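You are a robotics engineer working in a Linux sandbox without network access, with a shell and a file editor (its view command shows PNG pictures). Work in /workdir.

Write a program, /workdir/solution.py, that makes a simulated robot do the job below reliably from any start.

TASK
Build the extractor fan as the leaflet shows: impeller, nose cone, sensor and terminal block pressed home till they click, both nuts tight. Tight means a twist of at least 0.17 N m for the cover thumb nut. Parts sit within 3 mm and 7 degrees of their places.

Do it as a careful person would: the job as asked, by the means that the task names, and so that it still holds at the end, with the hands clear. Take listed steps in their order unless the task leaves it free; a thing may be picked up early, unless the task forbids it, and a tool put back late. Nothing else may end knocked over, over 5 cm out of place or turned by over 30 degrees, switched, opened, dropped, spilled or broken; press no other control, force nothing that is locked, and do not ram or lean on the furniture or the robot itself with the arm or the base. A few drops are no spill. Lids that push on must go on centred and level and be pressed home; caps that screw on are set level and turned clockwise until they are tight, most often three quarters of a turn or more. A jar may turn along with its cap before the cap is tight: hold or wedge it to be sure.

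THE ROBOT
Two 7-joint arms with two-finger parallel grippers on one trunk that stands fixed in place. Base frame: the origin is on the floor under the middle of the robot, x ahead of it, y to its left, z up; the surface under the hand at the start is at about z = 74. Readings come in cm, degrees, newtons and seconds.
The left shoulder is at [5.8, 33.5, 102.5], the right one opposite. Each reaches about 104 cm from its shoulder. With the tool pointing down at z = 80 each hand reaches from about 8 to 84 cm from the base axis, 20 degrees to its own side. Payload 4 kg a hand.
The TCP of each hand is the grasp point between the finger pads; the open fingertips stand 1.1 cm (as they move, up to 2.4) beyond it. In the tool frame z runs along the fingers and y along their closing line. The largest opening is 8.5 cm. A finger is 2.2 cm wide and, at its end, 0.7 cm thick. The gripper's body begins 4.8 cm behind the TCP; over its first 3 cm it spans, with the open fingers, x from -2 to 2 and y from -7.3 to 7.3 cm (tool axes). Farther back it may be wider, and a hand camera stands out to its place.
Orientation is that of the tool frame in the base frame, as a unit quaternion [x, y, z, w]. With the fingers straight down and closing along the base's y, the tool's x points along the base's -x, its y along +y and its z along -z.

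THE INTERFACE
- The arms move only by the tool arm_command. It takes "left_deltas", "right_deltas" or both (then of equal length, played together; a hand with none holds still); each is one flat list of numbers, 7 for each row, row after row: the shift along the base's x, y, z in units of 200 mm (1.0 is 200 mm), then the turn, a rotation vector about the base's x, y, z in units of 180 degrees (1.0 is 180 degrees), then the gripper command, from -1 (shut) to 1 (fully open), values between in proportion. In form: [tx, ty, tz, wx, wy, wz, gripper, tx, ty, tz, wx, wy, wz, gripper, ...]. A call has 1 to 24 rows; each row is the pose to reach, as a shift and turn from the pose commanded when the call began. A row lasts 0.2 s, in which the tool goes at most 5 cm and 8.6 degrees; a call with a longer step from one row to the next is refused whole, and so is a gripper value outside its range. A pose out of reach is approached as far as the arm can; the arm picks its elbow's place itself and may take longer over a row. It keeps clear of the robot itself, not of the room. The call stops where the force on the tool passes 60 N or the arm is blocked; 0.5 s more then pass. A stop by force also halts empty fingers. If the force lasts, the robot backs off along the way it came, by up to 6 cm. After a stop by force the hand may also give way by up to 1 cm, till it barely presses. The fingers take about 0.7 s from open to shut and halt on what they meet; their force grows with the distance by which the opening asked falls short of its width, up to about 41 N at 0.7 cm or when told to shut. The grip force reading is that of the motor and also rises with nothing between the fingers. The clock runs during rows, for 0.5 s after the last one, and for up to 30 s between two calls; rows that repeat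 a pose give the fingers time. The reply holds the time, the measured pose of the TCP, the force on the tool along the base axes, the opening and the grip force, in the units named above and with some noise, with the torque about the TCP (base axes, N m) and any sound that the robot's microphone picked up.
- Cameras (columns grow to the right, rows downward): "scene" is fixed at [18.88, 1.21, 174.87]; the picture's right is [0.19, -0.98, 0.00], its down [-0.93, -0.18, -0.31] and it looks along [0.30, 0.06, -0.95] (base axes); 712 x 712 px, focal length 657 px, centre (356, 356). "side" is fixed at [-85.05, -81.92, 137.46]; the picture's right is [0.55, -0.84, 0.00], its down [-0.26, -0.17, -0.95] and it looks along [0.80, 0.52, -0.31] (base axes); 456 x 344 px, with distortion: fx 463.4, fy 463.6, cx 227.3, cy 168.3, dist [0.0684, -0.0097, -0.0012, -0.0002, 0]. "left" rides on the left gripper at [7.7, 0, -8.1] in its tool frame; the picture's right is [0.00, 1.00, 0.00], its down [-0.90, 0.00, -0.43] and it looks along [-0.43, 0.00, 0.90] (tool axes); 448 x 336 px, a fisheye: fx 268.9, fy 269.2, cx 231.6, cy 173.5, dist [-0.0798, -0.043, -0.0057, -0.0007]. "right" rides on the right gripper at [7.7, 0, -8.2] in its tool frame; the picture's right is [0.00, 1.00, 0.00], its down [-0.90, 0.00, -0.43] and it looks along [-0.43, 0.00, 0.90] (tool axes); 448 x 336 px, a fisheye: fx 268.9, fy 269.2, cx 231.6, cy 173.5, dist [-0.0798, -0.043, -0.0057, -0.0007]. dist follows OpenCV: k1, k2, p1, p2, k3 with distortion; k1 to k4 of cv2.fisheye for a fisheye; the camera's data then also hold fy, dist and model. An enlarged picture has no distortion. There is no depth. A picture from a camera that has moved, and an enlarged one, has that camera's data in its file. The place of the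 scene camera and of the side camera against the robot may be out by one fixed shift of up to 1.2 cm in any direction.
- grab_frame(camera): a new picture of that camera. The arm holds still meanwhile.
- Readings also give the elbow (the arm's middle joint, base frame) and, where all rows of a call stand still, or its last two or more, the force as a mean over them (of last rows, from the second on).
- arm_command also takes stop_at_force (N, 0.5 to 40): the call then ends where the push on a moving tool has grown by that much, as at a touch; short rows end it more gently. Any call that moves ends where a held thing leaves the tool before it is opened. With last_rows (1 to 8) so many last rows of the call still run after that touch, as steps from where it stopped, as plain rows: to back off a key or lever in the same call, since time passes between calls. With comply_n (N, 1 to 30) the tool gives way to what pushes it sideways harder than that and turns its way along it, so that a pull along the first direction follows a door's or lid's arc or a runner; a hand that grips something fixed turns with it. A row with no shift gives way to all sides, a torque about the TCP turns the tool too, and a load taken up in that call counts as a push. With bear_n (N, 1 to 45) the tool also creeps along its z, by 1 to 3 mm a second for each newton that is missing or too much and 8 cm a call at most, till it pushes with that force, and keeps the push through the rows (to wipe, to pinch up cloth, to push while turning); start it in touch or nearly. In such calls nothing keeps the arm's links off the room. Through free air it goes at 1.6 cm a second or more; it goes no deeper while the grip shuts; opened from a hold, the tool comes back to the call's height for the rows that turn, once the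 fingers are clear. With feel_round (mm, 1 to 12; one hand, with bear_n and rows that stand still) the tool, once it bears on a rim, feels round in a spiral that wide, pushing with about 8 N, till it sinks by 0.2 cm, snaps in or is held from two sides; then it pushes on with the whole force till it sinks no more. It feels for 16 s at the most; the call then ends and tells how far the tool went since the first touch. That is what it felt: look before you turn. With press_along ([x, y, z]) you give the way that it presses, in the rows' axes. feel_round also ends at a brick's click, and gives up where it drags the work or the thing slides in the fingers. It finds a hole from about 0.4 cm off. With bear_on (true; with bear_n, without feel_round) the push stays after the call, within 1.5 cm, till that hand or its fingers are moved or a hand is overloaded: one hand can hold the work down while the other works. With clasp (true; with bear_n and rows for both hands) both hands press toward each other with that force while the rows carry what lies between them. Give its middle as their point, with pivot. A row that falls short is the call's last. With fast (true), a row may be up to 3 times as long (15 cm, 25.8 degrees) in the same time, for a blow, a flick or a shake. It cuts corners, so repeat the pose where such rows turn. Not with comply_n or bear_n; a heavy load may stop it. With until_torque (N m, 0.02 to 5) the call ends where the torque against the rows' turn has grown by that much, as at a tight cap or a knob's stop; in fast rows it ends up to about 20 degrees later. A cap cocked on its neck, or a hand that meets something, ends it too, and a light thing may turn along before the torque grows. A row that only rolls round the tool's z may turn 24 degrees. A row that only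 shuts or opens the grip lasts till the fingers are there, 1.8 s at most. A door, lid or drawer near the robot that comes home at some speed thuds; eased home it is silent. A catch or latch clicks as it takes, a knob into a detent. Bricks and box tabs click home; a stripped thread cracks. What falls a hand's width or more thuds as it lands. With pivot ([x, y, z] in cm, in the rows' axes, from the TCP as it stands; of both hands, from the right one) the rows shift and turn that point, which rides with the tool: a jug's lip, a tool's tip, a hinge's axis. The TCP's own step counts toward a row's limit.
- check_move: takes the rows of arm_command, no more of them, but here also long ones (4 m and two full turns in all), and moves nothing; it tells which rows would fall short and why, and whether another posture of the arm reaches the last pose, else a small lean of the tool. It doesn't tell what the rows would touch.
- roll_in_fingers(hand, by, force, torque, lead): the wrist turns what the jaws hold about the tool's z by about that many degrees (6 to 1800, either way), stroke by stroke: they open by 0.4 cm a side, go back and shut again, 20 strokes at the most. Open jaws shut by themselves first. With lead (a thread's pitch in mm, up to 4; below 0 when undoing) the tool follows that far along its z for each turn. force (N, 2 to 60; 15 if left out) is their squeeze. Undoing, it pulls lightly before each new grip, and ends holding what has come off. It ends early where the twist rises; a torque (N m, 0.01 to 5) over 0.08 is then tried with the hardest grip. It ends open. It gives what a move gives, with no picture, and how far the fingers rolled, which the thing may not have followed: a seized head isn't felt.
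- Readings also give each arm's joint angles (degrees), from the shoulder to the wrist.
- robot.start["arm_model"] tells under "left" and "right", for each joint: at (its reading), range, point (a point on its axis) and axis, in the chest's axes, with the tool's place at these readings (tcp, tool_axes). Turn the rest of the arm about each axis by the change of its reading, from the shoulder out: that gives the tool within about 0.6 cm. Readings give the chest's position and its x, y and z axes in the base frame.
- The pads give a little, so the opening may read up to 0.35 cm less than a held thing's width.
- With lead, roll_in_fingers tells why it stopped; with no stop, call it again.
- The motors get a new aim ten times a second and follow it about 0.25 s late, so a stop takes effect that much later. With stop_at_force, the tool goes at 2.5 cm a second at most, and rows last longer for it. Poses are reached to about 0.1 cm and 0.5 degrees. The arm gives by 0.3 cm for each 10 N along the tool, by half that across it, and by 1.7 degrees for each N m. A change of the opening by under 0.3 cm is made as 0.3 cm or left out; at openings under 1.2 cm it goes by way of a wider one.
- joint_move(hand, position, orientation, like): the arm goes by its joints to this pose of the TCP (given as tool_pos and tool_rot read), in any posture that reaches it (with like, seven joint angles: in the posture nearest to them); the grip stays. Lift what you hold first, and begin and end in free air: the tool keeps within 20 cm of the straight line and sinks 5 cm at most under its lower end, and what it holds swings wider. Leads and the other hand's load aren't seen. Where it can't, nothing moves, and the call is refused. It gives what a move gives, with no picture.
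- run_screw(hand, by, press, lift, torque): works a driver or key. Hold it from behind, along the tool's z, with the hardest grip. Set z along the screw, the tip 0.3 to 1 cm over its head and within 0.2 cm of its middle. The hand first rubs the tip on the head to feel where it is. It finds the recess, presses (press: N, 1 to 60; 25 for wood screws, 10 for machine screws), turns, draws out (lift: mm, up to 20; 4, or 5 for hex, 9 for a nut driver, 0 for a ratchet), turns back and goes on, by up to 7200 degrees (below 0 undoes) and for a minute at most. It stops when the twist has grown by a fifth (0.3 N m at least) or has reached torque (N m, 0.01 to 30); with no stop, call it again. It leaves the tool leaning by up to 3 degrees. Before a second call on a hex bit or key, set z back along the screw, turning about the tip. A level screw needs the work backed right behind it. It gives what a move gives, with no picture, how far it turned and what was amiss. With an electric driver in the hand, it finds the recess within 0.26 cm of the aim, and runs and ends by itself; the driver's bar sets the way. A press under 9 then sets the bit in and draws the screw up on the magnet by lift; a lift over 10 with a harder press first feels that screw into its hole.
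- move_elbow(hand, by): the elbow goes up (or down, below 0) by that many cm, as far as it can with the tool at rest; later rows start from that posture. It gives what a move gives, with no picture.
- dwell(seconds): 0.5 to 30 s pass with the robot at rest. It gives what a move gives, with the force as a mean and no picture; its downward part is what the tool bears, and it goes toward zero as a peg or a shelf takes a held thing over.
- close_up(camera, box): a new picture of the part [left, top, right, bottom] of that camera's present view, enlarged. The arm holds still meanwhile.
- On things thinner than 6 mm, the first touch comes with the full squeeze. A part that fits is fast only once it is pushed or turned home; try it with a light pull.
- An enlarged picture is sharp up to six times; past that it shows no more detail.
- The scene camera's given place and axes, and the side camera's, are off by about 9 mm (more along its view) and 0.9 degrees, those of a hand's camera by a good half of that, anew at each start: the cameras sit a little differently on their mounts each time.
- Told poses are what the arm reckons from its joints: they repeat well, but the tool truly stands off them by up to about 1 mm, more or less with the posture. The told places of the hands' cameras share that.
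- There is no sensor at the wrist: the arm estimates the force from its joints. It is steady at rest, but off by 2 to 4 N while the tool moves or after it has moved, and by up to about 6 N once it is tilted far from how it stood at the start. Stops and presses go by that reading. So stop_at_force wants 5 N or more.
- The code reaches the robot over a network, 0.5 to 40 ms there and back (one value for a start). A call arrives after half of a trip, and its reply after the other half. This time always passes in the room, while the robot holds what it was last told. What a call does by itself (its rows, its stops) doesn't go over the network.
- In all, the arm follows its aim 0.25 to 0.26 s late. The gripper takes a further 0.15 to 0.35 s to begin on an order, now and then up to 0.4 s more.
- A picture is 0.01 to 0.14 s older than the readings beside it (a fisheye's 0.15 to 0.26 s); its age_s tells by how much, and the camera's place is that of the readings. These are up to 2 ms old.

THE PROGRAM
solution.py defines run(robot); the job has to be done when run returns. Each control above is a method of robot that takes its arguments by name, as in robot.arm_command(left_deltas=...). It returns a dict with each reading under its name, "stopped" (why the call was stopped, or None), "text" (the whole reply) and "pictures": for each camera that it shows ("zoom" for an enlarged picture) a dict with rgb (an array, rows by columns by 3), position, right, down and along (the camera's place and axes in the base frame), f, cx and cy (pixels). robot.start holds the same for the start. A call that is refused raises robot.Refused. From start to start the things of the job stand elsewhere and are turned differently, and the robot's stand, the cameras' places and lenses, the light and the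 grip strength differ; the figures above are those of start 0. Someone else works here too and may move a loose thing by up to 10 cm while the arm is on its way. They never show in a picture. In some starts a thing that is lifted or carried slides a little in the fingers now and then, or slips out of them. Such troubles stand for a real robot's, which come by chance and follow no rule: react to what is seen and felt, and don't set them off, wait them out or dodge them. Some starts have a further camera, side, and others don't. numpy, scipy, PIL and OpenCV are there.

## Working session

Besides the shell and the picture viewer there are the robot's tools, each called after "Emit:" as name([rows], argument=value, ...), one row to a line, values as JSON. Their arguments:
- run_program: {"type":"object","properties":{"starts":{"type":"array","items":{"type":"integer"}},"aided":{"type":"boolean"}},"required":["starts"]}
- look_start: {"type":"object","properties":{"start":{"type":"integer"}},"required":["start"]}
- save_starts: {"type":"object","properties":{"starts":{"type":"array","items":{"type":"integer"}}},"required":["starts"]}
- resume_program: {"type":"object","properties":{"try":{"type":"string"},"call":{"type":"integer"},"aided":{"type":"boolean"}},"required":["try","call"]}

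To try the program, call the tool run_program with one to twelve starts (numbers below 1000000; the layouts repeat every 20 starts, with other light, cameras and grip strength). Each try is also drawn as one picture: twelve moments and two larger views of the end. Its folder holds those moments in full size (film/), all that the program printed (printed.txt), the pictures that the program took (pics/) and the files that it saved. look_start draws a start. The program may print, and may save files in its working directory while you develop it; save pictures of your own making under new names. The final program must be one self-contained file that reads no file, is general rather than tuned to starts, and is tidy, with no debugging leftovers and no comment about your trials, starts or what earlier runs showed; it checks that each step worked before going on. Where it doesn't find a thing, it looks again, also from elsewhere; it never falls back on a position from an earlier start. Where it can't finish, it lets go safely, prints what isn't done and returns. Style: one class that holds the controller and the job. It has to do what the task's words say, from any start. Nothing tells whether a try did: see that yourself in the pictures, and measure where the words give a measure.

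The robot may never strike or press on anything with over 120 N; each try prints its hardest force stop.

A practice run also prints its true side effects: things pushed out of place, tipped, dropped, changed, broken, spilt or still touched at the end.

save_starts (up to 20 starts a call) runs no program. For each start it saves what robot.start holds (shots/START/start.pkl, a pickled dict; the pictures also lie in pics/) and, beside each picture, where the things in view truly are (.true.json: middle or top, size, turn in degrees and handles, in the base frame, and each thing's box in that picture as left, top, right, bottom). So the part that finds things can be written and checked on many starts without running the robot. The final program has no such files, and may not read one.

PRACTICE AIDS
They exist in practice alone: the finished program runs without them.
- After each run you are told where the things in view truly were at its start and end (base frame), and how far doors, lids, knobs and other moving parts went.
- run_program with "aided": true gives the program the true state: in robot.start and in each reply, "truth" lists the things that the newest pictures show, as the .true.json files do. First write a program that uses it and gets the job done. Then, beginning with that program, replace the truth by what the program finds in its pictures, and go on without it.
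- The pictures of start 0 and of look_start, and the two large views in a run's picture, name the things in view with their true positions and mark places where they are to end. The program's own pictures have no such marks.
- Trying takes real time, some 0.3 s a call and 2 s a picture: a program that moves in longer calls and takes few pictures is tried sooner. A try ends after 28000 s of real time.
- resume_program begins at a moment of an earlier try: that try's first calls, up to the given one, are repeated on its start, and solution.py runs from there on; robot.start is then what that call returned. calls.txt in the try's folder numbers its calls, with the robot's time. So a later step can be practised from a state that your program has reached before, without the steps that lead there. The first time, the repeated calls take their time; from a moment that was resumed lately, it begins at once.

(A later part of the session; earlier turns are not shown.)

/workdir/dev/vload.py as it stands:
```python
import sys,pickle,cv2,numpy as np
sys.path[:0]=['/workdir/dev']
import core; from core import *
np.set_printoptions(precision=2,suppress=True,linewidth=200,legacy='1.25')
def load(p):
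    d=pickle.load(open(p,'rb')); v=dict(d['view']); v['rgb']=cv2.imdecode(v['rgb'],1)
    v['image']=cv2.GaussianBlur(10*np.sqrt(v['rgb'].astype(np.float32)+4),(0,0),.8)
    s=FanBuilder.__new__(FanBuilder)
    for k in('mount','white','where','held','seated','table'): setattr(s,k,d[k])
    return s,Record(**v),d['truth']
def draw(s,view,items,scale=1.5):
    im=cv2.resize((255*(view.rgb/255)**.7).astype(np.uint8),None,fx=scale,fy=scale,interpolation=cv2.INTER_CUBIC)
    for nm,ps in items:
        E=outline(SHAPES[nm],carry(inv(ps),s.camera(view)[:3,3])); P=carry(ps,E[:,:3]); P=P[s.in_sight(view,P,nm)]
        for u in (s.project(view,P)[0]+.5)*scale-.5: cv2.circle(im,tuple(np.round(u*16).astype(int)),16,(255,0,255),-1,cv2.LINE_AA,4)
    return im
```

```bash
cd /workdir && sed -n 900,1460p dev/core.py
```

```text
        white = np.median(self.sample(views[1].rgb, pixels[None])[0], axis=0)
        self.white[hand] = white / white.mean()

    def find_tray(self, hand):
        """The pose of the tray on a hand's side of the plate, and a picture of it."""
        for ahead, aside in ((3, 27), (3, 40), (15, 27), (-9, 27)):
            centre = self.where['plate'][:3, 3] + (ahead, SIDE[hand] * aside, 0)
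            view = self.overview(hand, centre)
            score, pose = self.scan(view, 'parts tray', np.eye(4), centre, 12, 2)[0]
            if score > .7:
                return self.fit([view], 'parts tray', pose)[0], view
        raise Mishap(f'the tray on the {hand} was not found')

    def sightings(self, view, name, centre, reach, ways):
        """(score, pose) of the places that look like a part lying in one of some ways, the best first."""
        centre = np.r_[centre[:2], self.floor(centre)]
        fixtures, found = [other for other in self.where if other not in STEPS], []
        for score, pose in (pair for rest in ways for pair in self.scan(view, name, rest, centre, reach, 3)):
            point = middle(name, pose)
            floor = self.floor(point)
            taken = self.clearance([np.r_[point[:2], floor + .7]], fixtures) < .3
            found.append((score * (.4 if taken else 1), grounded(name, pose, floor)))
        return sorted(found, key=first, reverse=True)

    def take_stock(self, tray, pose, view):
        """Notes where a tray and its parts lie; a larger part claims its place before a smaller one."""
        self.table = self.table_for[view.hand]
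        self.where[tray] = pose
        angle = max((0, 90, 180, 270), key=lambda angle: (pose @ turn(z=angle))[0, 0])
        self.where['behind ' + tray] = pose @ turn(z=angle) @ shift(x=18 if angle % 180 else 15) @ turn(y=27)
        names = [name for name in STEPS if STEPS[name].tray == tray and name not in self.seated]
        for name in names:
            self.where.pop(name, None)
        for name in sorted(names, key=lambda name: -SHAPES[name].radius):
            score, seen = self.sightings(view, name, pose[:3, 3], 20, rests(name)[:1])[0]
            if score > (.55 if SHAPES[name].hue is None else .7):
                self.where[name] = self.fit([view], name, seen, window=.4)[0]
        if 'timer board' in self.where:
            self.where.setdefault('holder', self.where['timer board'])

    def search(self, hand, name):
        """Looks for a part wherever and however it may lie, first round where it was last."""
        home, plate = self.where[STEPS[name].tray][:3, 3], self.where['plate'][:3, 3]
        tried = []
        for centre in (self.last_seen, home, plate, home + (0, 22 * SIDE[hand], 0), home - (16, 0, 0),
                       plate - (18, 0, 0), plate + (18, 0, 0), home + (16, 0, 0), 2 * plate - home):
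            view = self.overview(hand, centre)
            points = [middle(name, pose) for score, pose in self.sightings(view, name, centre, 16, rests(name))
                      if score > (.35 if SHAPES[name].hue is None else .55)]
            limit = len(tried) + 3
            for point in points:
                if len(tried) < limit and all(norm((point - other)[:2]) > 1.5 for other in tried):
                    tried.append(point)
                    if self.examine(hand, name, point):
                        return
        raise Mishap(f'the {name} was not found')

    def examine(self, hand, name, centre):
        """Looks at a place from two sides and notes how the part lies there; false if it is not there."""
        bearing, floor = self.bearing(hand, centre), self.floor(centre)
        try:
            views = [self.look(hand, name, centre, bearing + side) for side in (45, -45)]
        except Mishap:
            return False
        among_parts = norm((centre - self.where['plate'][:3, 3])[:2]) < 10
        fits = []
        for rest, lift in product(rests(name), (0, 1, 2, 3, 4) if among_parts else (0, 1)):
            seen = self.scan(views[1], name, rest, np.r_[centre[:2], floor + lift], 2.5, fine=True)[0][1]
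            for guess in (seen,) if abs(rest[2, 2]) > .5 else (seen, turned(name, seen, (0, 0, 180))):
                fits.append(self.fit(views, name, guess, TUMBLED, .6))
        fits.sort(key=second, reverse=True)
        for (guess, _), way in product(fits[:3], range(0, 360, 60)):
            fits.append(self.fit(views, name, turned(name, guess, carry(turn(z=way), (20, 0, 0))), TUMBLED, .6))
        taken = [middle(other, pose) for other, pose in self.where.items() if SHAPES[other] is SHAPES[name]]
        fits = [(pose, share) for pose, share in fits if hull(name, pose)[:, 2].min() > self.table - .4
                and all(norm(middle(name, pose) - point) > 1.5 for point in taken)]
        pose, share = max(fits, key=second, default=(None, 0))
        if share < .55:
            return False
        resting, resting_share = self.fit(views, name, settled(name, pose, self.floor(middle(name, pose))))
        self.where[name] = resting if resting_share > share - .08 else pose
        return True

    def measure(self, view, name, known):
        """The pose of a thing that is thought to lie at a known one."""
        centre = middle(name, known)
        seen = self.scan(view, name, shift(z=-centre[2]) @ known, centre, 1.5, fine=True, sweep=30)[0][1]
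        guesses = (known, seen) if norm(middle(name, seen) - centre) > .2 else (known,)
        pose, share = max((self.fit([view], name, guess, window=.4) for guess in guesses), key=second)
        if share < .55:
            raise Mishap(f'the {name} is not where it was')
        return pose

    def check_plate(self, hand, point, size):
        """Measures the plate afresh round a point."""
        name, seat = self.landmark()
        view = self.picture(hand, point, size)
        self.note_plate(self.measure(view, name, level(self.where['plate'], self.table) @ seat) @ inv(seat))

    def check_load(self, hand):
        """Measures how the part sits in the fingers, where it may have slid."""
        load = self.held[hand]
        name = load.name
        view = self.picture(hand, middle(name, self.pose(hand) @ load.pose), 2 * SHAPES[name].radius + 2)
        known, axes = view.tool @ load.pose, view.tool[:3, :3]
        pose, share = self.fit([view], name, known, (.3, .05, .01, .3, .3, 2), .3, axes)
        if norm(middle(name, pose) - middle(name, known)) > .1 or share < .45:
            pose, share = self.fit([view], name, known, (.1, .05, .5, .5, 5, 2), .8, axes)
        if share < .4:
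            raise Mishap(f'the {name} sits askew in the fingers')
        load.pose = inv(view.tool) @ pose

    def find_top(self, hand, name):
        """Looks at the faces that may be a part's top till it sees the marks; what is left is the hidden one."""
        known = self.where[name]
        poses = [turned(name, known, angle * known[:3, 0])
                 for angle in ((0, 180, 90, 270) if name == 'terminal block' else (0, 180))]
        unseen = [pose for pose in poses if pose[2, 2] < -.35]
        for pose in (pose for pose in poses if pose[2, 2] >= -.35):
            centre = middle(name, pose)
            view = self.look(hand, name, centre, self.bearing(hand, centre) if pose[2, 2] > .9 else azimuth(pose[:, 2]))
            pose = self.measure(view, name, pose)
            marks = self.marks(view, name, pose)
            if marks is None:
                unseen.append(pose)
            elif marks > .12:
                unseen = [pose]
                break
        if not unseen:
            raise Mishap(f'the top of the {name} was not found')
        self.where[name] = unseen[0]

    # ------------------------------------------------------------ planning

    def effort(self, hand, tool):
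        """Near 0 for an easy posture, 10 for one that is not possible."""
        strain = self.strain(hand, tool)
        return 2 * strain ** 2 if strain < .9 else 10

    def crowding(self, tool, opening, ignore):
        """Near 0 with room round the hand, 10 and more where it touches something."""
        points = carry(tool, wire(gripper(opening)))
        lowest = points[points[:, 2].argmin()]
        room = self.clearance(points, ignore) if lowest[2] > self.floor(lowest) else -1
        return 10 - room if room < .05 else .3 / room

    def cost(self, hand, tool, opening, ignore=()):
        crowding = self.crowding(tool, opening, ignore)
        return crowding if crowding >= 10 else crowding + self.effort(hand, tool)

    def placing(self, hand, name, grip, width, per_degree=0.):
        """(cost, twin) of the best way to seat a part that lies in the hand at the pose `grip`."""
        options = []
        for twin in twins(name):
            tool = self.where['plate'] @ STEPS[name].seat @ twin @ inv(grip)
            cost = self.cost(hand, tool, width + .7, [name, 'motor', 'impeller'])
            options.append((cost + per_degree * norm(turn_between(self.pose(hand), tool)), twin))
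        return min(options, key=first)

    def off_floor(self, tool, width):
        """A grasp, raised a little where its fingertips would meet the floor."""
        tips = carry(tool, [(x, y, fingertip(width)) for x in (-1.1, 1.1) for y in (-width / 2 - .7, width / 2 + .7)])
        return shift(z=np.clip(max(self.floor(tip) + .1 - tip[2] for tip in tips), 0, 1)) @ tool

    def seating_grasps(self, hand, name, pose):
        """(tool pose, width, further cost) of the grasps from which a part can go straight to its seat."""
        grasps = []
        for (heading, width, height), lean in product(STEPS[name].grips, (0, -12, 12, -24, 24)):
            tip = pointing_down((0, 0, height + 1.1 * np.sin(np.radians(abs(lean)))), heading, lean)
            tool = tip @ shift(z=-fingertip(width))
            further = abs(lean) / 12 + self.placing(hand, name, inv(tool), width)[0]
            grasps += [(self.off_floor(pose @ twin @ tool, width), width, further) for twin in twins(name)]
        return grasps

    def turning_grasps(self, hand, name, pose):
        """Grasps from which a lean of 60 degrees stands a part up, or lays it down if it is upside down."""
        length, grasps = SHAPES[name].height, []
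        waist = max(.44 * length, 1.1)
        spins = range(0, 360, 90) if SHAPES[name].period == 180 else azimuth(-pose[2]) + np.arange(0, 360, 15)
        for spin in spins:
            depth, half, _ = hull(name, turn(z=-spin)).max(0)
            if pose[2, 2] > -.3:
                tip = pointing_down((min(depth - .7, .5), 0, waist), 0, 60)
            else:
                tip = pointing_down((min(depth - 1.1, .3), 0, min(length - .7, waist + .5)), 0, 150)
            tool = pose @ turn(z=spin) @ tip @ shift(z=-fingertip(2 * half))
            if tool[2, 2] < -.45:
                grasps.append((self.off_floor(tool, 2 * half), 2 * half, 5 * abs(tool[2, 1])))
        return grasps

    def flat_grasps(self, hand, name, pose):
        """Grasps of a lying part from straight above, across it or lengthwise."""
        centre, grasps = middle(name, pose), []
        points = hull(name, pose)
        for heading in azimuth(pose[:, 2]) + np.arange(0, 360, 90):
            width = np.ptp(carry(turn(z=-heading), points)[:, 1])
            for height, aside in product((.1, .45) if name != 'timer board' else (.1,), (0, -.45, .45, -.8, .8)):
                tip = pointing_down(np.r_[centre[:2], points[:, 2].min() + height], heading) @ shift(x=aside)
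                grasps.append((self.off_floor(tip @ shift(z=-fingertip(width)), width), width, 2 * aside ** 2))
        return grasps

    def choose(self, hand, name, grasps, pose):
        """The best grasp of a part at a pose, with the opening at which to come in; rather a new one than a tried one."""
        best = Record(cost=np.inf)
        for tool, width, cost in sorted(grasps(hand, name, pose), key=itemgetter(2)):
            cost += norm(turn_between(self.pose(hand), tool)) / 900
            cost += 2 * sum(alike(tool, tried, .7) for tried in self.tried)
            if cost + .3 < best.cost:
                shut = self.crowding(tool, width, [name])
                crowding, gap = min((.3 / gap + max(shut, self.crowding(tool, width + gap, [name])), gap)
                                    for gap in (1.4, .7, .3))
                cost += crowding + (self.effort(hand, tool) if cost + crowding < best.cost else 0)
                if cost < best.cost:
                    best = Record(tool=tool, width=width, opening=width + gap, cost=cost)
        return best

    def free_spots(self, hand, lean):
        """(cost, tool pose) of the ways to set the load down on a clear part of its tray."""
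        load, options = self.held[hand], []
        for x, y in product(np.linspace(-7, 7, 5), np.linspace(-10, 10, 6)):
            spot = carry(self.where[STEPS[load.name].tray], (x, y, 1.))
            if self.clearance(spot + circle(SHAPES[load.name].radius, 0)[:, :3]) < 1.3:
                continue
            for heading in range(-150, 151, 30):
                tool = pointing_down((0, 0, 0), heading, lean)
                tool[:3, 3] = (*(spot - middle(load.name, tool @ load.pose))[:2],
                               self.table + TRAY_FLOOR - hull(load.name, tool @ load.pose)[:, 2].min())
                cost = self.cost(hand, shift(z=.1) @ tool, load.width + 1.4)
                if cost < 10:
                    options.append((cost, tool))
        if not options:
            raise Mishap(f'no room to set the {load.name} down')
        return options

    # ------------------------------------------------------------ handling

    def pick(self, hand, name, grasps):
        """Takes a part, after a last look at it from just above."""
        size = 2 * SHAPES[name].radius + 3
        for _ in range(4):
            planned = self.where[name]
            grasp = self.choose(hand, name, grasps, planned)
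            if grasp.cost >= 10:
                raise Mishap(f'no way to take the {name}')
            rise = hull(name, planned)[:, 2].max() + 1.5 - carry(grasp.tool, wire(gripper(grasp.width)))[:, 2].min()
            back = shift(z=rise / grasp.tool[2, 2])
            self.travel(hand, grasp.tool @ back, grasp.opening)
            centre = middle(name, planned)
            lying = self.where[name] = self.measure(self.picture(hand, centre, size), name, planned)
            if norm(middle(name, lying) - centre) < .4:
                break
        else:
            raise Mishap(f'the {name} does not stay put')
        del self.where[name]
        self.tried.append(grasp.tool)
        tool = shift(*middle(name, lying) - centre) @ grasp.tool
        if SHAPES[name].period == 180 or lying[2, 2] < .9:
            tool = lying @ inv(planned) @ grasp.tool
        self.move(hand, tool @ back)
        self.move(hand, tool, .5, stop_at_force=10)
        if norm(self.pose(hand)[:3, 3] - tool[:3, 3]) > .3:
            raise Mishap(f'the fingers met something at the {name}')
        if abs(self.grip(hand, 0) - grasp.width + .1) > .35:
            raise Mishap(f'the fingers missed the {name}')
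        view = self.picture(hand, middle(name, lying), size - 1)
        grip = inv(view.tool) @ lying
        grip[1, 3] -= middle(name, grip)[1]
        lying, _ = self.fit([view], name, view.tool @ grip, (.2, .2, .01, .1, .1, 3))
        self.held[hand] = Record(name=name, pose=inv(view.tool) @ lying, width=grasp.width, origin=view.tool)
        self.move(hand, shift(z=2) @ self.aim[hand], 1.)

    def put(self, hand, tool):
        """Sets the load down."""
        load = self.held[hand]
        self.travel(hand, shift(z=1.5) @ tool)
        self.move(hand, shift(z=-.3) @ tool, .2, stop_at_force=6)
        self.last_seen = middle(load.name, tool @ load.pose)
        self.where[load.name] = settled(load.name, tool @ load.pose, self.floor(self.last_seen))
        self.back_off(hand, load.width + 1.4)

    def touch(self, hand, name):
        """Sets the shut fingers on top of a part."""
        pose = self.where[name]
        top = np.r_[middle(name, pose)[:2], hull(name, pose)[:, 2].max() + fingertip(0)]
        tool = min((pointing_down(top, heading) for heading in range(-180, 180, 15)), key=lambda tool:
                   self.cost(hand, tool, 0, [name]) + norm(turn_between(self.pose(hand), tool)) / 300)
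        self.travel(hand, shift(z=1.5) @ tool, 0)
        self.move(hand, shift(z=-.6) @ tool, .2, stop_at_force=6)

    def shove(self, hand, name):
        """Pushes a part that is hemmed in to where it has more room, with the shut fingers."""
        points, centre, options = hull(name, self.where[name]), middle(name, self.where[name]), []
        low, top = points[:, 2].min(), points[:, 2].max()
        for heading, height in product(range(0, 360, 15), np.arange(low + .2, top - .12, .25)):
            way = carry(turn(z=heading), (1, 0, 0))
            room = [self.clearance(points + length * way, [name]) for length in (0, .3, .6, 1, 1.5, 2)]
            if min(room) > min(room[0], 0) - .05:
                behind = centre + (((points - centre) @ way).min() - 1.35) * way
                for tool in (pointing_down(np.r_[behind[:2], height + fingertip(0)], heading + k) for k in (0, 180)):
                    end = shift(*2.25 * way) @ tool
                    cost = max(self.cost(hand, tool, 0), self.crowding(end, 0, [name]))
                    cost += 2 * sum(alike(tool, tried, .7) for tried in self.tried)
                    if cost < 10:
                        options.append((cost + (height - low) / 2 - 2 * room[-1], tool, end))
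        if not options:
            raise Mishap(f'no way to get at the {name}')
        _, tool, end = min(options, key=first)
        self.tried.append(tool)
        self.travel(hand, shift(z=top + 1 - low) @ tool, 0)
        if not self.move(hand, tool, .3, stop_at_force=6)['stopped']:
            self.move(hand, end, .3, stop_at_force=8)
        self.move(hand, shift(z=3) @ self.aim[hand], 1.)
        del self.where[name]
        self.last_seen = centre + (end - tool)[:3, 3]
        self.search(hand, name)

    def present(self, hand, name):
        """Shifts and turns a part till it stands and can be taken for its seat."""
        shifted = False
        for _ in range(8):
            if STEPS[name].marked:
                self.find_top(hand, name)
            pose = self.where[name]
            upright, lying = pose[2, 2] > .75, abs(pose[2, 2]) < .5
            grasps = self.seating_grasps if upright else self.turning_grasps
            cost = self.choose(hand, name, grasps, pose).cost
            shifted = (lying and cost > (10 if shifted else 3)
                       and self.choose(hand, name, self.flat_grasps, pose).cost < 10)
            if shifted:
                self.pick(hand, name, self.flat_grasps)
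                grip = self.held[hand].pose
                self.put(hand, min(self.free_spots(hand, 0), key=lambda spot: spot[0] + self.choose(
                    hand, name, grasps, settled(name, spot[1] @ grip, self.table + TRAY_FLOOR)).cost)[1])
            elif cost >= 10:
                self.shove(hand, name)
            elif upright:
                return
            else:
                self.pick(hand, name, grasps)
                self.put(hand, min(self.free_spots(hand, 60), key=first)[1])
        raise Mishap(f'the {name} does not stand up')

    def press(self, hand, name, forces):
        """Presses straight down in stages, till the part clicks, and eases off again."""
        lowest = self.pose(hand)[2, 3] - STEPS[name].depth
        for force in forces:
            if 'snap' in self.heard or self.pose(hand)[2, 3] < lowest:
                break
            way = (self.read(hand, 'ft_force') - (0, 0, force)) / STIFFNESS
            self.move(hand, shift(*np.clip(way, -1, 1)) @ self.aim[hand], .2)
        if 'snap' in self.heard:
            self.clicked.add(name)
        self.move(hand, self.pose(hand), .5)

    def wiggle(self, hand):
        """Circles a little under a growing push, so that the load slides off the lip of its seat and into it."""
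        poses = [turn(z=45 * k)[:3, 0] * .05 * min(3, k, 20 - k) - (0, 0, .3 + .02 * k) for k in range(1, 21)]
        poses = [shift(*offset) @ self.aim[hand] for offset in poses]
        if not self.follow(hand, poses)['stopped']:
            self.aim[hand] = poses[-1]
        self.move(hand, self.pose(hand), .5)

    def insert(self, hand):
        """Lowers the load into its seat, pushes it down and lets go."""
        load = self.held[hand]
        name, job = load.name, STEPS[load.name]
        per_degree = .01 if SHAPES[name].period == 180 else .001
        place = job.seat @ self.placing(hand, name, load.pose, load.width, per_degree)[1]
        hover = 9.3 if name == 'cover' else max(job.depth + 1.3, HEADROOM + .2 - job.seat[2, 3])
        aside, size = (6, 20) if name == 'cover' else (0, 12)

        def goal(height):
            return shift(z=height) @ self.where['plate'] @ place @ inv(load.pose)

        def gap():
            return self.pose(hand)[2, 3] - goal(0)[2, 3]

        for nudge in ((0, 0), (0, 0), (.2, 0), (-.2, 0), (0, .2), (0, -.2)):
            self.travel(hand, shift(*-aside * goal(0)[:2, 0]) @ goal(hover))
            self.check_load(hand)
            self.check_plate(hand, (self.where['plate'] @ place)[:3, 3] + (0, 0, .5), size)
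            nudge = shift(*nudge)
            self.move(hand, goal(hover) @ nudge)
            self.heard.clear()
            if not self.move(hand, goal(job.depth + .3) @ nudge, .5, stop_at_force=8)['stopped']:
                self.move(hand, goal(-.3) @ nudge, .2, stop_at_force=8)
                if gap() > min(job.depth - .3, .7):
                    self.wiggle(hand)
                    self.move(hand, shift(z=-.3 - gap()) @ self.aim[hand], .2, stop_at_force=8)
            if gap() < job.depth - .22:
                break
        else:
            raise Mishap(f'the {name} does not go into its seat')
        if job.clicks or gap() > .12 and not job.thread:
            self.press(hand, name, (14, 22, 30) if job.clicks else (10, 18))
        self.seated[name] = place
        self.note_plate(self.where['plate'])
        self.last_seen = middle(name, self.where[name])
        self.back_off(hand, load.width + .7)

    def standing_proud(self, hand, name):
        """How high over its seat a part sits, from a picture."""
        known = self.where[name]
        view = self.picture(hand, middle(name, known), 2 * SHAPES[name].radius + 2.5)
        pose, share = max((self.fit([view], name, shift(z=height) @ known, (.02, .02, .5, 1, 1, 5), .4)
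                           for height in (0, .6)), key=second)
        if share < .45:
            del self.seated[name]
            raise Mishap(f'the {name} is not in its seat')
        return pose[2, 3] - known[2, 3]

    def press_home(self, hand, name):
        """Presses on a seated part with shut fingers till it has clicked or lies down in its seat."""
        clicks = STEPS[name].clicks
        for attempt in range(3):
            if name in self.clicked:
                return
            proud = self.standing_proud(hand, name) > .22
            if attempt == 2 or not (clicks or proud):
                break
            self.touch(hand, name)
            self.press(hand, name, (14, 22, 30, 38) + (46, 53) * clicks)
            self.move(hand, shift(z=2.5) @ self.aim[hand], 1.)
            self.grip(hand, 8.5)
        if proud:
            del self.seated[name]
            raise Mishap(f'the {name} does not go home')

    def screw_on(self, name):
        """Runs a nut down its stud till it sits on the cover, then tightens it."""
        def grip(height, heading=0.):
            return pointing_down(carry(self.where[name], (0, 0, 1.1 + fingertip(2.5) + height)), heading)

        hand = min(SIDE, key=lambda hand: self.strain(hand, grip(0)) + .15 * (hand not in self.busy))
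        heading, resists, gap = 40 - 25 * SIDE[hand], False, STEPS[name].thread
        for _ in range(8):
            self.travel(hand, grip(gap + 3, heading), 3.9)
            self.check_plate(hand, self.where[name][:3, 3], 13)
            gap = self.standing_proud(hand, name)
            down = resists and gap < .15
            self.move(hand, grip(gap + 3, heading))
            self.move(hand, grip(gap, heading), .5, stop_at_force=8)
            by, force, torque = (60, 40, TIGHT) if down else (900, 20, .08)
            reply = self.call('roll_in_fingers', hand=hand, by=by, force=force, torque=torque,
                              lead=10 * THREAD_PITCH)
            self.aim[hand] = self.pose(hand)
            self.back_off(hand, 3.9)
            self.aim[hand] = self.pose(hand)
            resists = down or 'twist' in str(reply['stopped'])
            if down and 'twist' in str(reply['stopped']):
                return
        raise Mishap(f'the {name} does not get tight')

    # ------------------------------------------------------------ the job

    def prepare(self):
        """Calibrates each hand on the empty plate and takes stock of the tray on its side."""
        trays = {}
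        for hand in sorted(self.busy):
            self.unwind(hand)
            self.busy.discard(hand)
        for hand in ('right', 'left'):
            self.calibrate(hand)
            trays[hand] = self.find_tray(hand)
        hands = sorted(trays, key=lambda hand: self.scan(
            trays[hand][1], 'impeller', shift(z=TRAY_FLOOR), trays[hand][0][:3, 3], 14)[0][0])
        for hand, tray in zip(hands, ('cover tray', 'parts tray')):
            self.worker[tray] = hand
            self.take_stock(tray, *trays[hand])

    def install(self, name):
        """One attempt at a step of the leaflet, from wherever the part now is."""
        job = STEPS[name]
        hand = self.worker[job.tray]
        if name not in self.where:
            self.search(hand, name)
            place = inv(self.where['plate']) @ self.where[name]
            if norm((place - job.seat)[:2, 3]) < .5 and (place - job.seat)[2, 3] < .8 * job.depth and place[2, 2] > .99:
                self.seated[name] = job.seat @ min(twins(name), key=lambda twin: norm(turn_between(job.seat @ twin, place)))
        if name not in self.seated:
            self.last_seen = middle(name, self.where[name])
            self.present(hand, name)
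            self.pick(hand, name, self.seating_grasps)
            self.insert(hand)
        if job.thread:
            self.screw_on(name)
        else:
            self.press_home(hand, name)

    def let_go(self):
        """Puts back what a hand holds, or opens it and lifts it clear."""
        for hand in sorted(self.busy):
            self.aim[hand] = self.pose(hand)
            if self.held[hand]:
                self.put(hand, self.held[hand].origin)
            else:
                self.back_off(hand, max(self.read(hand, 'opening') + 1, 3), 4)

    def look_again(self, name):
        """After a mishap anything may have moved."""
        tray = STEPS[name].tray
        self.find_plate(self.worker[tray])
        self.take_stock(tray, *self.find_tray(self.worker[tray]))
        if name not in self.clicked:
            self.seated.pop(name, None)
            self.where.pop(name, None)

    def persist(self, task, recovery=lambda: None, attempts=6):
        for attempt in range(attempts):
            try:
                if attempt:
                    self.let_go()
                    recovery()
                return task()
            except Mishap as mishap:
                print(f'Trouble: {mishap}.')
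        raise Mishap('giving up')

    def build(self):
        try:
            self.persist(self.prepare, attempts=3)
            for name in list(STEPS)[len(self.finished):]:
                self.last_seen = self.where[STEPS[name].tray][:3, 3]
                self.persist(lambda: self.install(name), lambda: self.look_again(name))
                self.finished.append(name)
        except Mishap:
            with suppress(Mishap):
                self.let_go()
        for hand in sorted(self.busy):
            with suppress(Mishap):
                self.park(hand)
        left_over = [name for name in STEPS if name not in self.finished]
        left_over += [f'click of the {name}' for name in self.finished if STEPS[name].clicks and name not in self.clicked]
        print('Not done: ' + ', '.join(left_over) if left_over else 'The fan is built.')


def run(robot):
    FanBuilder(robot).build()
```

```bash
cd /workdir && cat dev/g12.py; echo ------; cat dev/ed.py; echo -----; cat dev/harness.py; echo ----; cat mk.sh; cat dev/full.py
```

```text
from vload import *
import glob,re,time,collections
def grid(s,view,name,known,offs):
    fits=[s.fit([view],name,known,window=.4)]
    if fits[0][1]<.9: fits+=[s.fit([view],name,shift(x,y)@known,window=.4) for x,y in offs]
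    p,sh=max(fits,key=second)
    if sh<.55: raise Mishap
    return p
ring=[tuple(carry(turn(z=a),(.55,0,0))[:2]) for a in range(0,360,60)]
ring2=ring+[tuple(carry(turn(z=a+30*0),(1.05,0,0))[:2]) for a in range(0,360,30)]
rng=np.random.default_rng(0); R=collections.defaultdict(lambda:np.zeros((3,3),int)); tt=np.zeros(3)
for run in sys.argv[1:]:
    n=None; seen=set()
    for l in open(f'/workdir/runs/{run}/log.txt'):
        m=re.match(r'(\d+) close_up',l)
        if m: n=int(m[1])
        m=re.match(r'# fit\[(check_plate|measure)\] ([a-z ]+) (\d\.\d\d)',l)
        if m and n not in seen and float(m[3])>.6:
            seen.add(n); s,v,T=load(f'/workdir/runs/{run}/view{n:04d}.pkl'); name=m[2]
            if name not in s.where: continue
            ref=grid(s,v,name,s.where[name],ring)
            for d in(.35,.9):
                k=shift(*carry(turn(z=rng.uniform(0,360)),(d,0,0)))@turned(name,ref,(0,0,rng.uniform(-1,1)*(2 if name in('plate','cover') else 8)))
                for i,f in enumerate((lambda:s.measure(v,name,k),lambda:grid(s,v,name,k,ring),lambda:grid(s,v,name,k,ring2))):
                    t=time.process_time()
                    try: p=f(); r=0 if norm(middle(name,p)-middle(name,ref))<.08 else 2
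                    except Mishap: r=1
                    tt[i]+=time.process_time()-t; R[name.split()[-1],d][i,r]+=1
for k in sorted(R): print(k,*R[k])
print(tt)
------
class Ed:
    def __init__(s,p='/workdir/dev/core.py'): s.p=p; s.s=open(p).read()
    def rep(s,a,b,many=False):
        assert s.s.count(a)>=1 if many else s.s.count(a)==1,(a,s.s.count(a)); s.s=s.s.replace(a,b)
    def between(s,a,b,new):
        i=s.s.index(a); j=s.s.index(b,i); s.s=s.s[:i]+new+s.s[j:]
    def save(s): compile(s.s,s.p,'exec'); open(s.p,'w').write(s.s)
-----


# ================= dev harness =================
import pickle, time, os, traceback, builtins
from PIL import Image
TN={'plate':'fan back plate','parts tray':'fan parts tray','cover tray':'fan cover tray','motor':'fan motor','impeller':'impeller','nose cone':'nose cone','timer board':'timer board','capacitor':'capacitor','sensor':'humidity sensor','terminal block':'terminal block','cover':'fan cover','first nut':'cover thumb nut','second nut':'cover thumb nut'}
np.set_printoptions(precision=2,suppress=True,linewidth=200,legacy='1.25')
LOG=[]
def log(*a):
    if not LOG: LOG.append(open('log.txt','a'))
    LOG[0].write(' '.join(f'{x:.2f}' if isinstance(x,(float,np.floating)) else str(x) for x in a)+'\n'); LOG[0].flush()
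def print(*a): builtins.print(*a); log('!!',*a)
class Spy:
    def __init__(s,r): s.r=r; s.start=r.start; s.Refused=r.Refused; s.n=0; s.truth={}; s.fresh={}; s.note(r.start)
    def note(s,rep):
        for t in rep.get('truth') or []:
            if t['name']!='cover thumb nut': s.truth[t['name']]=t; s.fresh[t['name']]=s.n
        n=[t for t in rep.get('truth') or [] if t['name']=='cover thumb nut']
        if n: s.truth['nuts']=n; s.fresh['cover thumb nut']=s.n
    def __getattr__(s,k):
        def f(**a):
            try: rep=getattr(s.r,k)(**a)
            except s.Refused as e: s.n+=1; log(s.n,k,'REFUSED',e); raise
            s.n+=1; s.note(rep)
            h=a.get('hand') or ('left' if 'left_deltas' in a else 'right' if 'right_deltas' in a else None)
            line=f"{s.n} {k} { {x:(len(v)//7 if x.endswith('deltas') else v) for x,v in a.items()} }"
            if h: line+=f" t={rep.get('time')} pos={rep.get(h+'_tool_pos')} F={rep.get(h+'_ft_force')} T={rep.get(h+'_ft_torque')} w={rep.get(h+'_opening')} g={rep.get(h+'_gripper_force')} q={rep.get(h+'_joint angles')}"
            extra=[l[:150] for l in rep['text'].split('\n') if not l.startswith(('left','right','time','chest','truth'))] if k not in('close_up','grab_frame') else []
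            log(line+(' || '+' '.join(extra) if extra else ''))
            return rep
        return f
class Dev(FanBuilder):
    keep=True; depth=0
    def __init__(s,robot):
        if 'pictures' not in robot.start or 'arm_model' not in robot.start or robot.start.get('time',0)>0:
            s.robot=None; s.raw=robot; return
        super().__init__(Spy(robot)); s.start0={k:v for k,v in robot.start.items() if k in('arm_model','chest position')}
    def log(s,*a): log('#',*a)
    def mark(s,tag):
        s.call('dwell',seconds=.5); st={k:v for k,v in s.__dict__.items() if k not in('robot','raw')}; st['n']=s.robot.n
        st['readings']={k:v for k,v in s.readings.items() if k!='pictures'}
        pickle.dump(st,open(f'mark_{s.robot.n}.pkl','wb')); s.log('MARK',tag,s.robot.n,'t',s.readings['time'],'cpu',time.process_time())
    def resume(s,path):
        st=pickle.load(open(path,'rb')); now=s.raw.start; s.robot=Spy(s.raw); s.robot.n=st.pop('n')
        s.barred=[]; s.__dict__.update(st); s.robot.start=s.start0; s.readings.update(now)
    def picture(s,hand,point,size):
        v=super().picture(hand,point,size); v.n=s.robot.n
        if s.keep:
            d=dict(v.__dict__); d.pop('image'); d['rgb']=cv2.imencode('.jpg',v.rgb,[1,97,cv2.IMWRITE_JPEG_SAMPLING_FACTOR,cv2.IMWRITE_JPEG_SAMPLING_FACTOR_444])[1]
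            pickle.dump(dict(view=d,mount=dict(s.mount),white=dict(s.white),where=dict(s.where),held=dict(s.held),seated=dict(s.seated),table=s.table,truth=dict(s.robot.truth)),open(f'view{s.robot.n:04d}.pkl','wb'))
        return v
    def draw(s,view,name,pose,tag=''):
        im=cv2.resize((255*(view.rgb/255)**.7).astype(np.uint8),None,fx=1.5,fy=1.5,interpolation=cv2.INTER_CUBIC)
        for nm,ps in (zip(name,pose) if isinstance(name,list) else [(name,pose)]):
            E=outline(SHAPES[nm],carry(inv(ps),s.camera(view)[:3,3])); P=carry(ps,E[:,:3]); P=P[s.in_sight(view,P,nm)]
            for u in (s.project(view,P)[0]+.5)*1.5-.5: cv2.circle(im,tuple(np.round(u*16).astype(int)),14,(255,0,255),-1,cv2.LINE_AA,4)
        if tag is not None: Image.fromarray(im).save(f'd{view.n:04d}{tag}.jpg',quality=85)
        return im
    def err(s,name,pose):
        c=carry(pose,(0,0,SHAPES[name].height/2)); T=s.robot.truth
        L=T.get('nuts',[]) if 'nut' in name else [T[TN[name]]] if TN.get(name) in T else []
        if not L: return ''
        t=min(L,key=lambda t:norm(c-t['centre'])); return f"| err{(c-t['centre']).round(2)} yaw={t['yaw']} tilt={t['tilt']} foot={t['foot_top_z'][0]}"
    def fit(s,views,name,guess,spread=RESTING,window=.3,axes=np.eye(3),calibrate=False):
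        p,sh=super().fit(views,name,guess,spread,window,axes,calibrate)
        who=traceback.extract_stack(limit=2)[0].name
        if who=='<genexpr>': who=traceback.extract_stack(limit=3)[0].name
        if who=='examine': s.exam=(views,name); s.fits.append((round(sh,2),round(float(p[2,2]),2)))
        elif who!='calibrate' or calibrate:
            s.log(f'fit[{who}]',name,float(sh),axes.T@(middle(name,p)-middle(name,guess)),(axes.T@turn_between(guess,p)).round(1),s.err(name,p))
            if s.keep and who!='take_stock': s.draw(views[0],name,p)
        if calibrate: m=inv(MOUNT)@s.mount[views[0].hand]; s.log('mount',len(views),m[:3,3],turn_between(np.eye(4),m),'table',p[2,3],'bright',views[1].rgb.mean(),'noise',views[1].noise)
        return p,sh
    def scan(s,view,name,*a,**k):
        s.depth+=1
        try: r=super().scan(view,name,*a,**k)
        finally: s.depth-=1
        who=traceback.extract_stack(limit=2)[0].name
        if not s.depth and who not in('calibrate','examine'): s.log(f'scan[{who}]',name,np.array([x for x,_ in r]),s.err(name,r[0][1]))
        return r
    def take_stock(s,tray,pose,view):
        super().take_stock(tray,pose,view); N=[n for n in s.where if not n.startswith(('behind','holder'))]; s.draw(view,N,[s.where[n] for n in N])
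    def examine(s,hand,name,centre):
        s.fits=[]; r=super().examine(hand,name,centre); s.log('EXAMINE',name,centre,r,sorted(s.fits[:-1])[::-1][:8],'rest',s.fits[-1:],*((s.err(name,s.where[name]),'my tilt',round(np.degrees(np.arccos(np.clip(s.where[name][2,2],-1,1))))) if r else ()))
        if r:
            for v in s.exam[0]: s.draw(v,name,s.where[name])
        s.exam=None; return r
    def check_load(s,hand):
        super().check_load(hand); l=s.held[hand]; s.log('LOAD',l.name,s.err(l.name,s.pose(hand)@l.pose))
    def marks(s,*a):
        r=super().marks(*a); s.log('marks',r); return r
    def choose(s,hand,name,grasps,pose):
        g=super().choose(hand,name,grasps,pose); who=traceback.extract_stack(limit=2)[0].name
        if who!='<lambda>' and hasattr(g,'tool'): s.log('choose',who,hand,name,grasps.__name__,g.cost,'open',g.opening,'hd',round(azimuth(g.tool[:,0])),'lean',round(np.degrees(np.arcsin(g.tool[2,0]))),'strain',s.strain(hand,g.tool))
        return g
    def install(s,name):
        s.mark('install '+name); return super().install(name)
    def insert(s,hand):
        s.mark('insert'); return super().insert(hand)
    def screw_on(s,name):
        s.mark('screw'); super().screw_on(name)
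        h=list(s.busy)[0]; s.picture(h,s.where[name][:3,3],13); s.log('nut end',s.err(name,s.where[name]),s.err('cover',s.where['cover']))
    def unwind(s,hand):
        s.log('UNWIND',hand); super().unwind(hand)
    def shove(s,hand,name):
        s.log('UNWIND-no: SHOVE',name); super().shove(hand,name)
    def wiggle(s,hand):
        z=s.pose(hand)[2,3]; super().wiggle(hand); s.log('UNWIND-no: WIGGLE',s.held[hand].name,'sank',z-s.pose(hand)[2,3])
    def prepare(s):
        if not s.worker: super().prepare()
def main(robot,path=None):
    s=Dev(robot)
    if path: s.resume(path)
    try: s.build()
    except Exception: print(traceback.format_exc()); raise
    s.log('END t',s.readings['time'],'cpu',time.process_time())
----
#!/bin/bash
# mk.sh files... : core + harness + experiment files -> solution.py
cd /workdir; (sed '/^def run(robot)/,$d' dev/core.py; cat dev/harness.py; for f in "$@"; do cat dev/$f; done) > solution.py; python3 -c "import solution"
def run(robot): main(robot)
```

```bash
cd /workdir && cat dev/mock.py
```

```text
"""kinematic mock: mock.py S [part-to-drop|- [seed]] ; vision = truth"""
import sys,pickle,builtins; sys.path[:0]=['/workdir/dev']
import core; from core import *
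from off import world
from kin2 import track,fk
def same(a,b): return SHAPES[a] is SHAPES[b]
class Bot:
    class Refused(Exception): pass
    def __init__(s,S,drop,seed):
        s.start=pickle.load(open(f'/workdir/shots/{S}/start.pkl','rb')); s.W=world(S); s.T=s.W.where; s.rng=np.random.default_rng(seed); s.drop=list(drop); s.notes=[]
        for n in('sensor','terminal block'):
            for _ in range(2000):
                p=turned(n,s.T[n],(0,0,s.rng.uniform(0,360)))
                if s.W.clearance(hull(n,p),[n])>-.03: break
            s.T[n]=p
        s.q={h:np.array(s.start[h+'_joint angles']) for h in SIDE}; s.cmd={h:s.W.pose(h) for h in SIDE}; s.pos=dict(s.cmd); s.w={h:8.5 for h in SIDE}; s.F={h:0. for h in SIDE}; s.hold={h:None for h in SIDE}; s.t=0; s.snapped=set(); s.tight=set(); s.order=[]; s.rows=0; s.ymax=0; s.uy=0
    def rep(s,**k):
        r=dict(time=s.t,stopped=None,text=''); r.update(k)
        for h in SIDE: r.update({h+'_tool_pos':s.pos[h][:3,3].copy(),h+'_tool_rot':Rotation.from_matrix(s.pos[h][:3,:3]).as_quat(),h+'_ft_force':(0,0,s.F[h]),h+'_opening':s.w[h],h+'_joint angles':s.q[h]})
        return r
    def dwell(s,seconds): s.t+=seconds; return s.rep()
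    def joint_move(s,hand,position,orientation,like):
        for t in np.linspace(0,1,12):
            T,J,_=fk(s.start,hand,s.q[hand]*(1-t)+t*np.array(like)); pts=carry(T,wire(gripper(8.5))); s.uy=max(s.uy,np.abs(J[:,1]).max(),np.abs(pts[:,1]).max()-5)
            if s.W.clearance(pts)<2: s.notes.append(f'UNWHIT{s.t:.0f}')
        s.q[hand]=np.array(like); s.cmd[hand]=s.pos[hand]=s.W.home[hand]; s.t+=8
        if s.t>20: s.notes.append(f'unwind{s.t:.0f}')
        return s.rep()
    def over_seat(s,n,p):
        for m in STEPS:
            seat=s.T['plate']@STEPS[m].seat
            if same(m,n) and norm((p-seat)[:2,3])<.3 and p[2,2]>.99: return seat[2,3]+(.6 if SHAPES[n] is NUT else 0)
    def between(s,h,p,w):
        pad=carry(p,[(x,0,fingertip(w)-z) for x in(-1,0,1) for z in(.2,.6)])
        n=min(STEPS,key=lambda n:(round(distance(carry(inv(s.T[n]),pad),SHAPES[n].solids),1),-s.T[n][2,3])); return n if distance(carry(inv(s.T[n]),pad),SHAPES[n].solids)<.6 else None
    def arm_command(s,left_deltas=None,right_deltas=None,stop_at_force=None):
        h='left' if left_deltas else 'right'; R=np.reshape(left_deltas or right_deltas,(-1,7)); assert len(R)<=24
        c0=s.cmd[h]; P=[frame(c0[:3,3]+20*r[:3],180*r[3:6])@shift(*-c0[:3,3])@c0 for r in R]
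        for a,b in zip([c0]+P,P):
            if norm((a-b)[:3,3])>5 or norm(turn_between(a,b))>8.6: raise s.Refused('step too long')
        s.t+=.5; heard=None; w=(R[0,6]+1)*4.25
        if w>.5 and s.hold[h]:
            n=s.hold[h][0]; s.hold[h]=None; z=s.over_seat(n,s.T[n])
            if z is None: s.T[n]=settled(n,s.T[n],s.W.floor(middle(n,s.T[n])))
            else: s.T[n]=level(s.T[n],z); s.order.append(n); s.W.seated.update({n:0} if n=='cover' else {})
        if w<.5 and not s.hold[h] and s.w[h]>.5 and len(R)==1 and norm(R[0,:3])<1e-6 and (n:=s.between(h,s.pos[h],s.w[h])):
            g=inv(s.pos[h])@s.T[n]; s.hold[h]=(n,g); s.rows=0; s.when=s.rng.integers(4,26)
            s.w[h]=np.ptp(hull(n,g)[:,1]) if n not in('cover','impeller') else STEPS[n].grips[0][1]
        elif not s.hold[h]: s.w[h]=w
        f0=s.F[h]
        for p in P:
            s.t+=.2; s.cmd[h]=p; up=0; n=None
            if s.hold[h]:
                n,g=s.hold[h]; q=p@g; z=s.over_seat(n,q); up=max(0,z-q[2,3] if z else s.W.floor(middle(n,q))-hull(n,q)[:,2].min())
            elif s.w[h]==0:
                tip=carry(p,(0,0,fingertip(0))); L=[(hull(m,s.T[m])[:,2].max(),m) for m in STEPS if norm(tip[:2]-middle(m,s.T[m])[:2])<1]
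                if L: z,n=max(L); up=max(0,z-tip[2])
                if L and up>.1 and n not in s.order: s.T[n]=shift(*(p-s.pos[h])[:2,3])@s.T[n]; s.notes.append('drag')
            s.pos[h]=shift(z=up)@p; s.F[h]=15*up
            if s.hold[h]: s.T[n]=s.pos[h]@g; s.rows+=1
            if n and STEPS[n].clicks and s.F[h]>{'impeller':44,'nose cone':12,'sensor':25,'terminal block':35}[n] and n not in s.snapped: s.snapped.add(n); heard='snap'
            s.q[h]=track(s.start,h,s.q[h],p,its=2); got,J,_=fk(s.start,h,s.q[h]); s.ymax=max(s.ymax,np.abs(J[:,1]).max()) if s.t>20 else 0
            if norm((got-p)[:3,3])>.3 or norm(turn_between(got,p))>1 or s.q[h][5]<5: s.notes.append(f'joint{s.t:.0f}')
            pts=carry(s.pos[h],wire(gripper(s.w[h]))); ig=[n] if n else []
            c=s.W.clearance(pts,ig+['motor']*('impeller' in s.order))
            if c<-.02 or pts[:,2].min()<74: s.notes.append(f'hit{s.t:.0f}:{c:.2f}:'+min(s.T,key=lambda m:s.W.clearance(pts,[o for o in s.T if o!=m])))
            if s.hold[h] and s.drop and s.drop[0]==n and s.rows>=s.when:
                s.drop.pop(0); s.hold[h]=None; s.w[h]=0; c=middle(n,s.T[n]); ways=rests(n)+[grounded(n,turn(x=180))]*STEPS[n].flat
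                if n=='timer board': ways=ways[1:]
                if n=='motor': ways=ways[:2]
                for k in range(2000):
                    xy=c+s.rng.normal(0,1.5+k/100,3); q=turn(z=s.rng.uniform(0,360))@ways[s.rng.integers(len(ways))]; q=shift(*(xy-middle(n,q))[:2],s.W.floor(xy))@q
                    if s.W.clearance(np.vstack([hull(n,q),middle(n,q)]),[n])>.02 and all(distance(carry(inv(q),hull(o,s.T[o])),SHAPES[n].bulk)>0 for o in s.T if o!=n): break
                s.T[n]=q; s.notes.append(f'DROP {n} up={q[2,2]:.0f} floor={s.W.floor(xy)-74:.1f} {carry(inv(s.T["plate"]),xy)[:2].round(1)}'); s.cmd[h]=s.pos[h]; return s.rep(stopped='left the tool')
            if s.F[h]>(f0+stop_at_force if stop_at_force else 60):
                s.cmd[h]=s.pos[h]; s.F[h]=0
                if not stop_at_force: s.notes.append('FORCE')
                return s.rep(stopped='force',heard=heard)
        return s.rep(heard=heard)
    def roll_in_fingers(s,hand,by,force,torque,lead):
        n=s.between(hand,s.pos[hand],2.5); z=74+7.29; new=s.T[n][2,3]-by/3600; s.T[n]=level(s.T[n],max(new,z)); s.t+=10
        if new<z and torque>.2: s.tight.add(n)
        return s.rep(stopped='the twist rose' if new<z else None)
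class M(FanBuilder):
    def picture(s,hand,point,size):
        if not s.still: s.call('dwell',seconds=.5)
        l=carry(inv(s.pose(hand)@MOUNT),point)
        if abs(l[0]/l[2])>1 or abs(l[1]/l[2])>.7: s.robot.notes.append(f'offview{s.robot.t:.0f}')
        return Record(hand=hand,tool=s.pose(hand))
    def calibrate(s,hand): s.find_plate(hand); s.table_for[hand]=74.
    def scan(s,view,name,rest,centre,reach,count=1,fine=False,sweep=360):
        T=s.robot.T; L=[]
        for n in T:
            if same(n,name) and (np.abs((middle(n,T[n])-centre)[:2])<reach).all() and abs(abs(T[n][2,2])-abs(rest[2,2]))<.3:
                p=T[n]
                if n in STEPS and STEPS[n].marked and abs(p[2,2])<.5 and s.robot.rng.random()<.5 and not fine: p=turned(n,p,(0,0,180))
                if n in STEPS and STEPS[n].marked and abs(p[2,2])>.5 and p[2,2]*rest[2,2]<0: p=turned(n,p,180*p[:3,0])
                if n in STEPS and STEPS[n].marked and fine and p[:3,2]@rest[:3,2]<0: p=turned(n,p,180*p[:3,0])
                L.append((1.,p))
        return L+[(.2,shift(*centre-middle(name,rest)*(1,1,0))@rest)]
    def fit(s,views,name,guess,spread=None,window=.3,axes=None,calibrate=False):
        T=s.robot.T; L=[]
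        for n in T:
            if same(n,name) and norm(middle(n,T[n])-middle(n,guess))<.9:
                P=[T[n]]+([turned(n,T[n],a*T[n][:3,0]) for a in((90,180,270) if n=='terminal block' else(180,))] if n in STEPS and STEPS[n].marked else [])
                for p in P:
                    if p[:3,2]@guess[:3,2]>.93:
                        q=p@turn(z=azimuth((inv(p)@guess)[:,0])) if SHAPES[n].period<180 else max((p,p@turn(z=180)),key=lambda q:q[:,0]@guess[:,0])
                        return q,.9
        return guess,.2
    def marks(s,view,name,pose):
        t=s.camera(view)[:3,3]-carry(pose,(0,0,SHAPES[name].height))
        return None if pose[:3,2]@t/norm(t)<.25 else .5*(pose[:3,2]@s.robot.T[name][:3,2]>.9)
def trial(S,drop=(),seed=0,only=None):
    b=Bot(S,drop,seed); out=[]; core.print=lambda *a:out.append(' '.join(map(str,a))); m=M(b)
    if only:
        m.prepare(); m.prepare=lambda:0; names=list(STEPS); k=names.index(only)
        for n in names[:k]: b.T[n]=b.T['plate']@STEPS[n].seat; m.seated[n]=STEPS[n].seat; m.finished.append(n); b.order.append(n); m.clicked.add(n)
        if k>7: b.W.seated['cover']=0
        m.note_plate(m.where['plate']); inst=m.install
        class Done(Exception): pass
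        def install(n):
            if n!=only: raise Done
            inst(n)
        m.install=install
        try: m.build()
        except Done: out.append('ok')
    else: m.build()
    return f'{S}/{seed} t={b.t:.0f} y={b.ymax:.0f}/{b.uy:.0f} unw={sum(x[:3]=="unw" for x in b.notes)} '+' '.join(out).replace('Trouble: the ','')[:110]+' | '+' '.join([x for x in dict.fromkeys(b.notes) if x[:5] not in('joint','unwin')][:4])
if __name__=='__main__':
    a=sys.argv[1:]
    for S in eval(a[0]):
        if len(a)>1:
            for n in a[1].split(','): builtins.print(trial(S%20,[n],S,n),flush=True)
        else: builtins.print(trial(S%20,(),S),flush=True)
```

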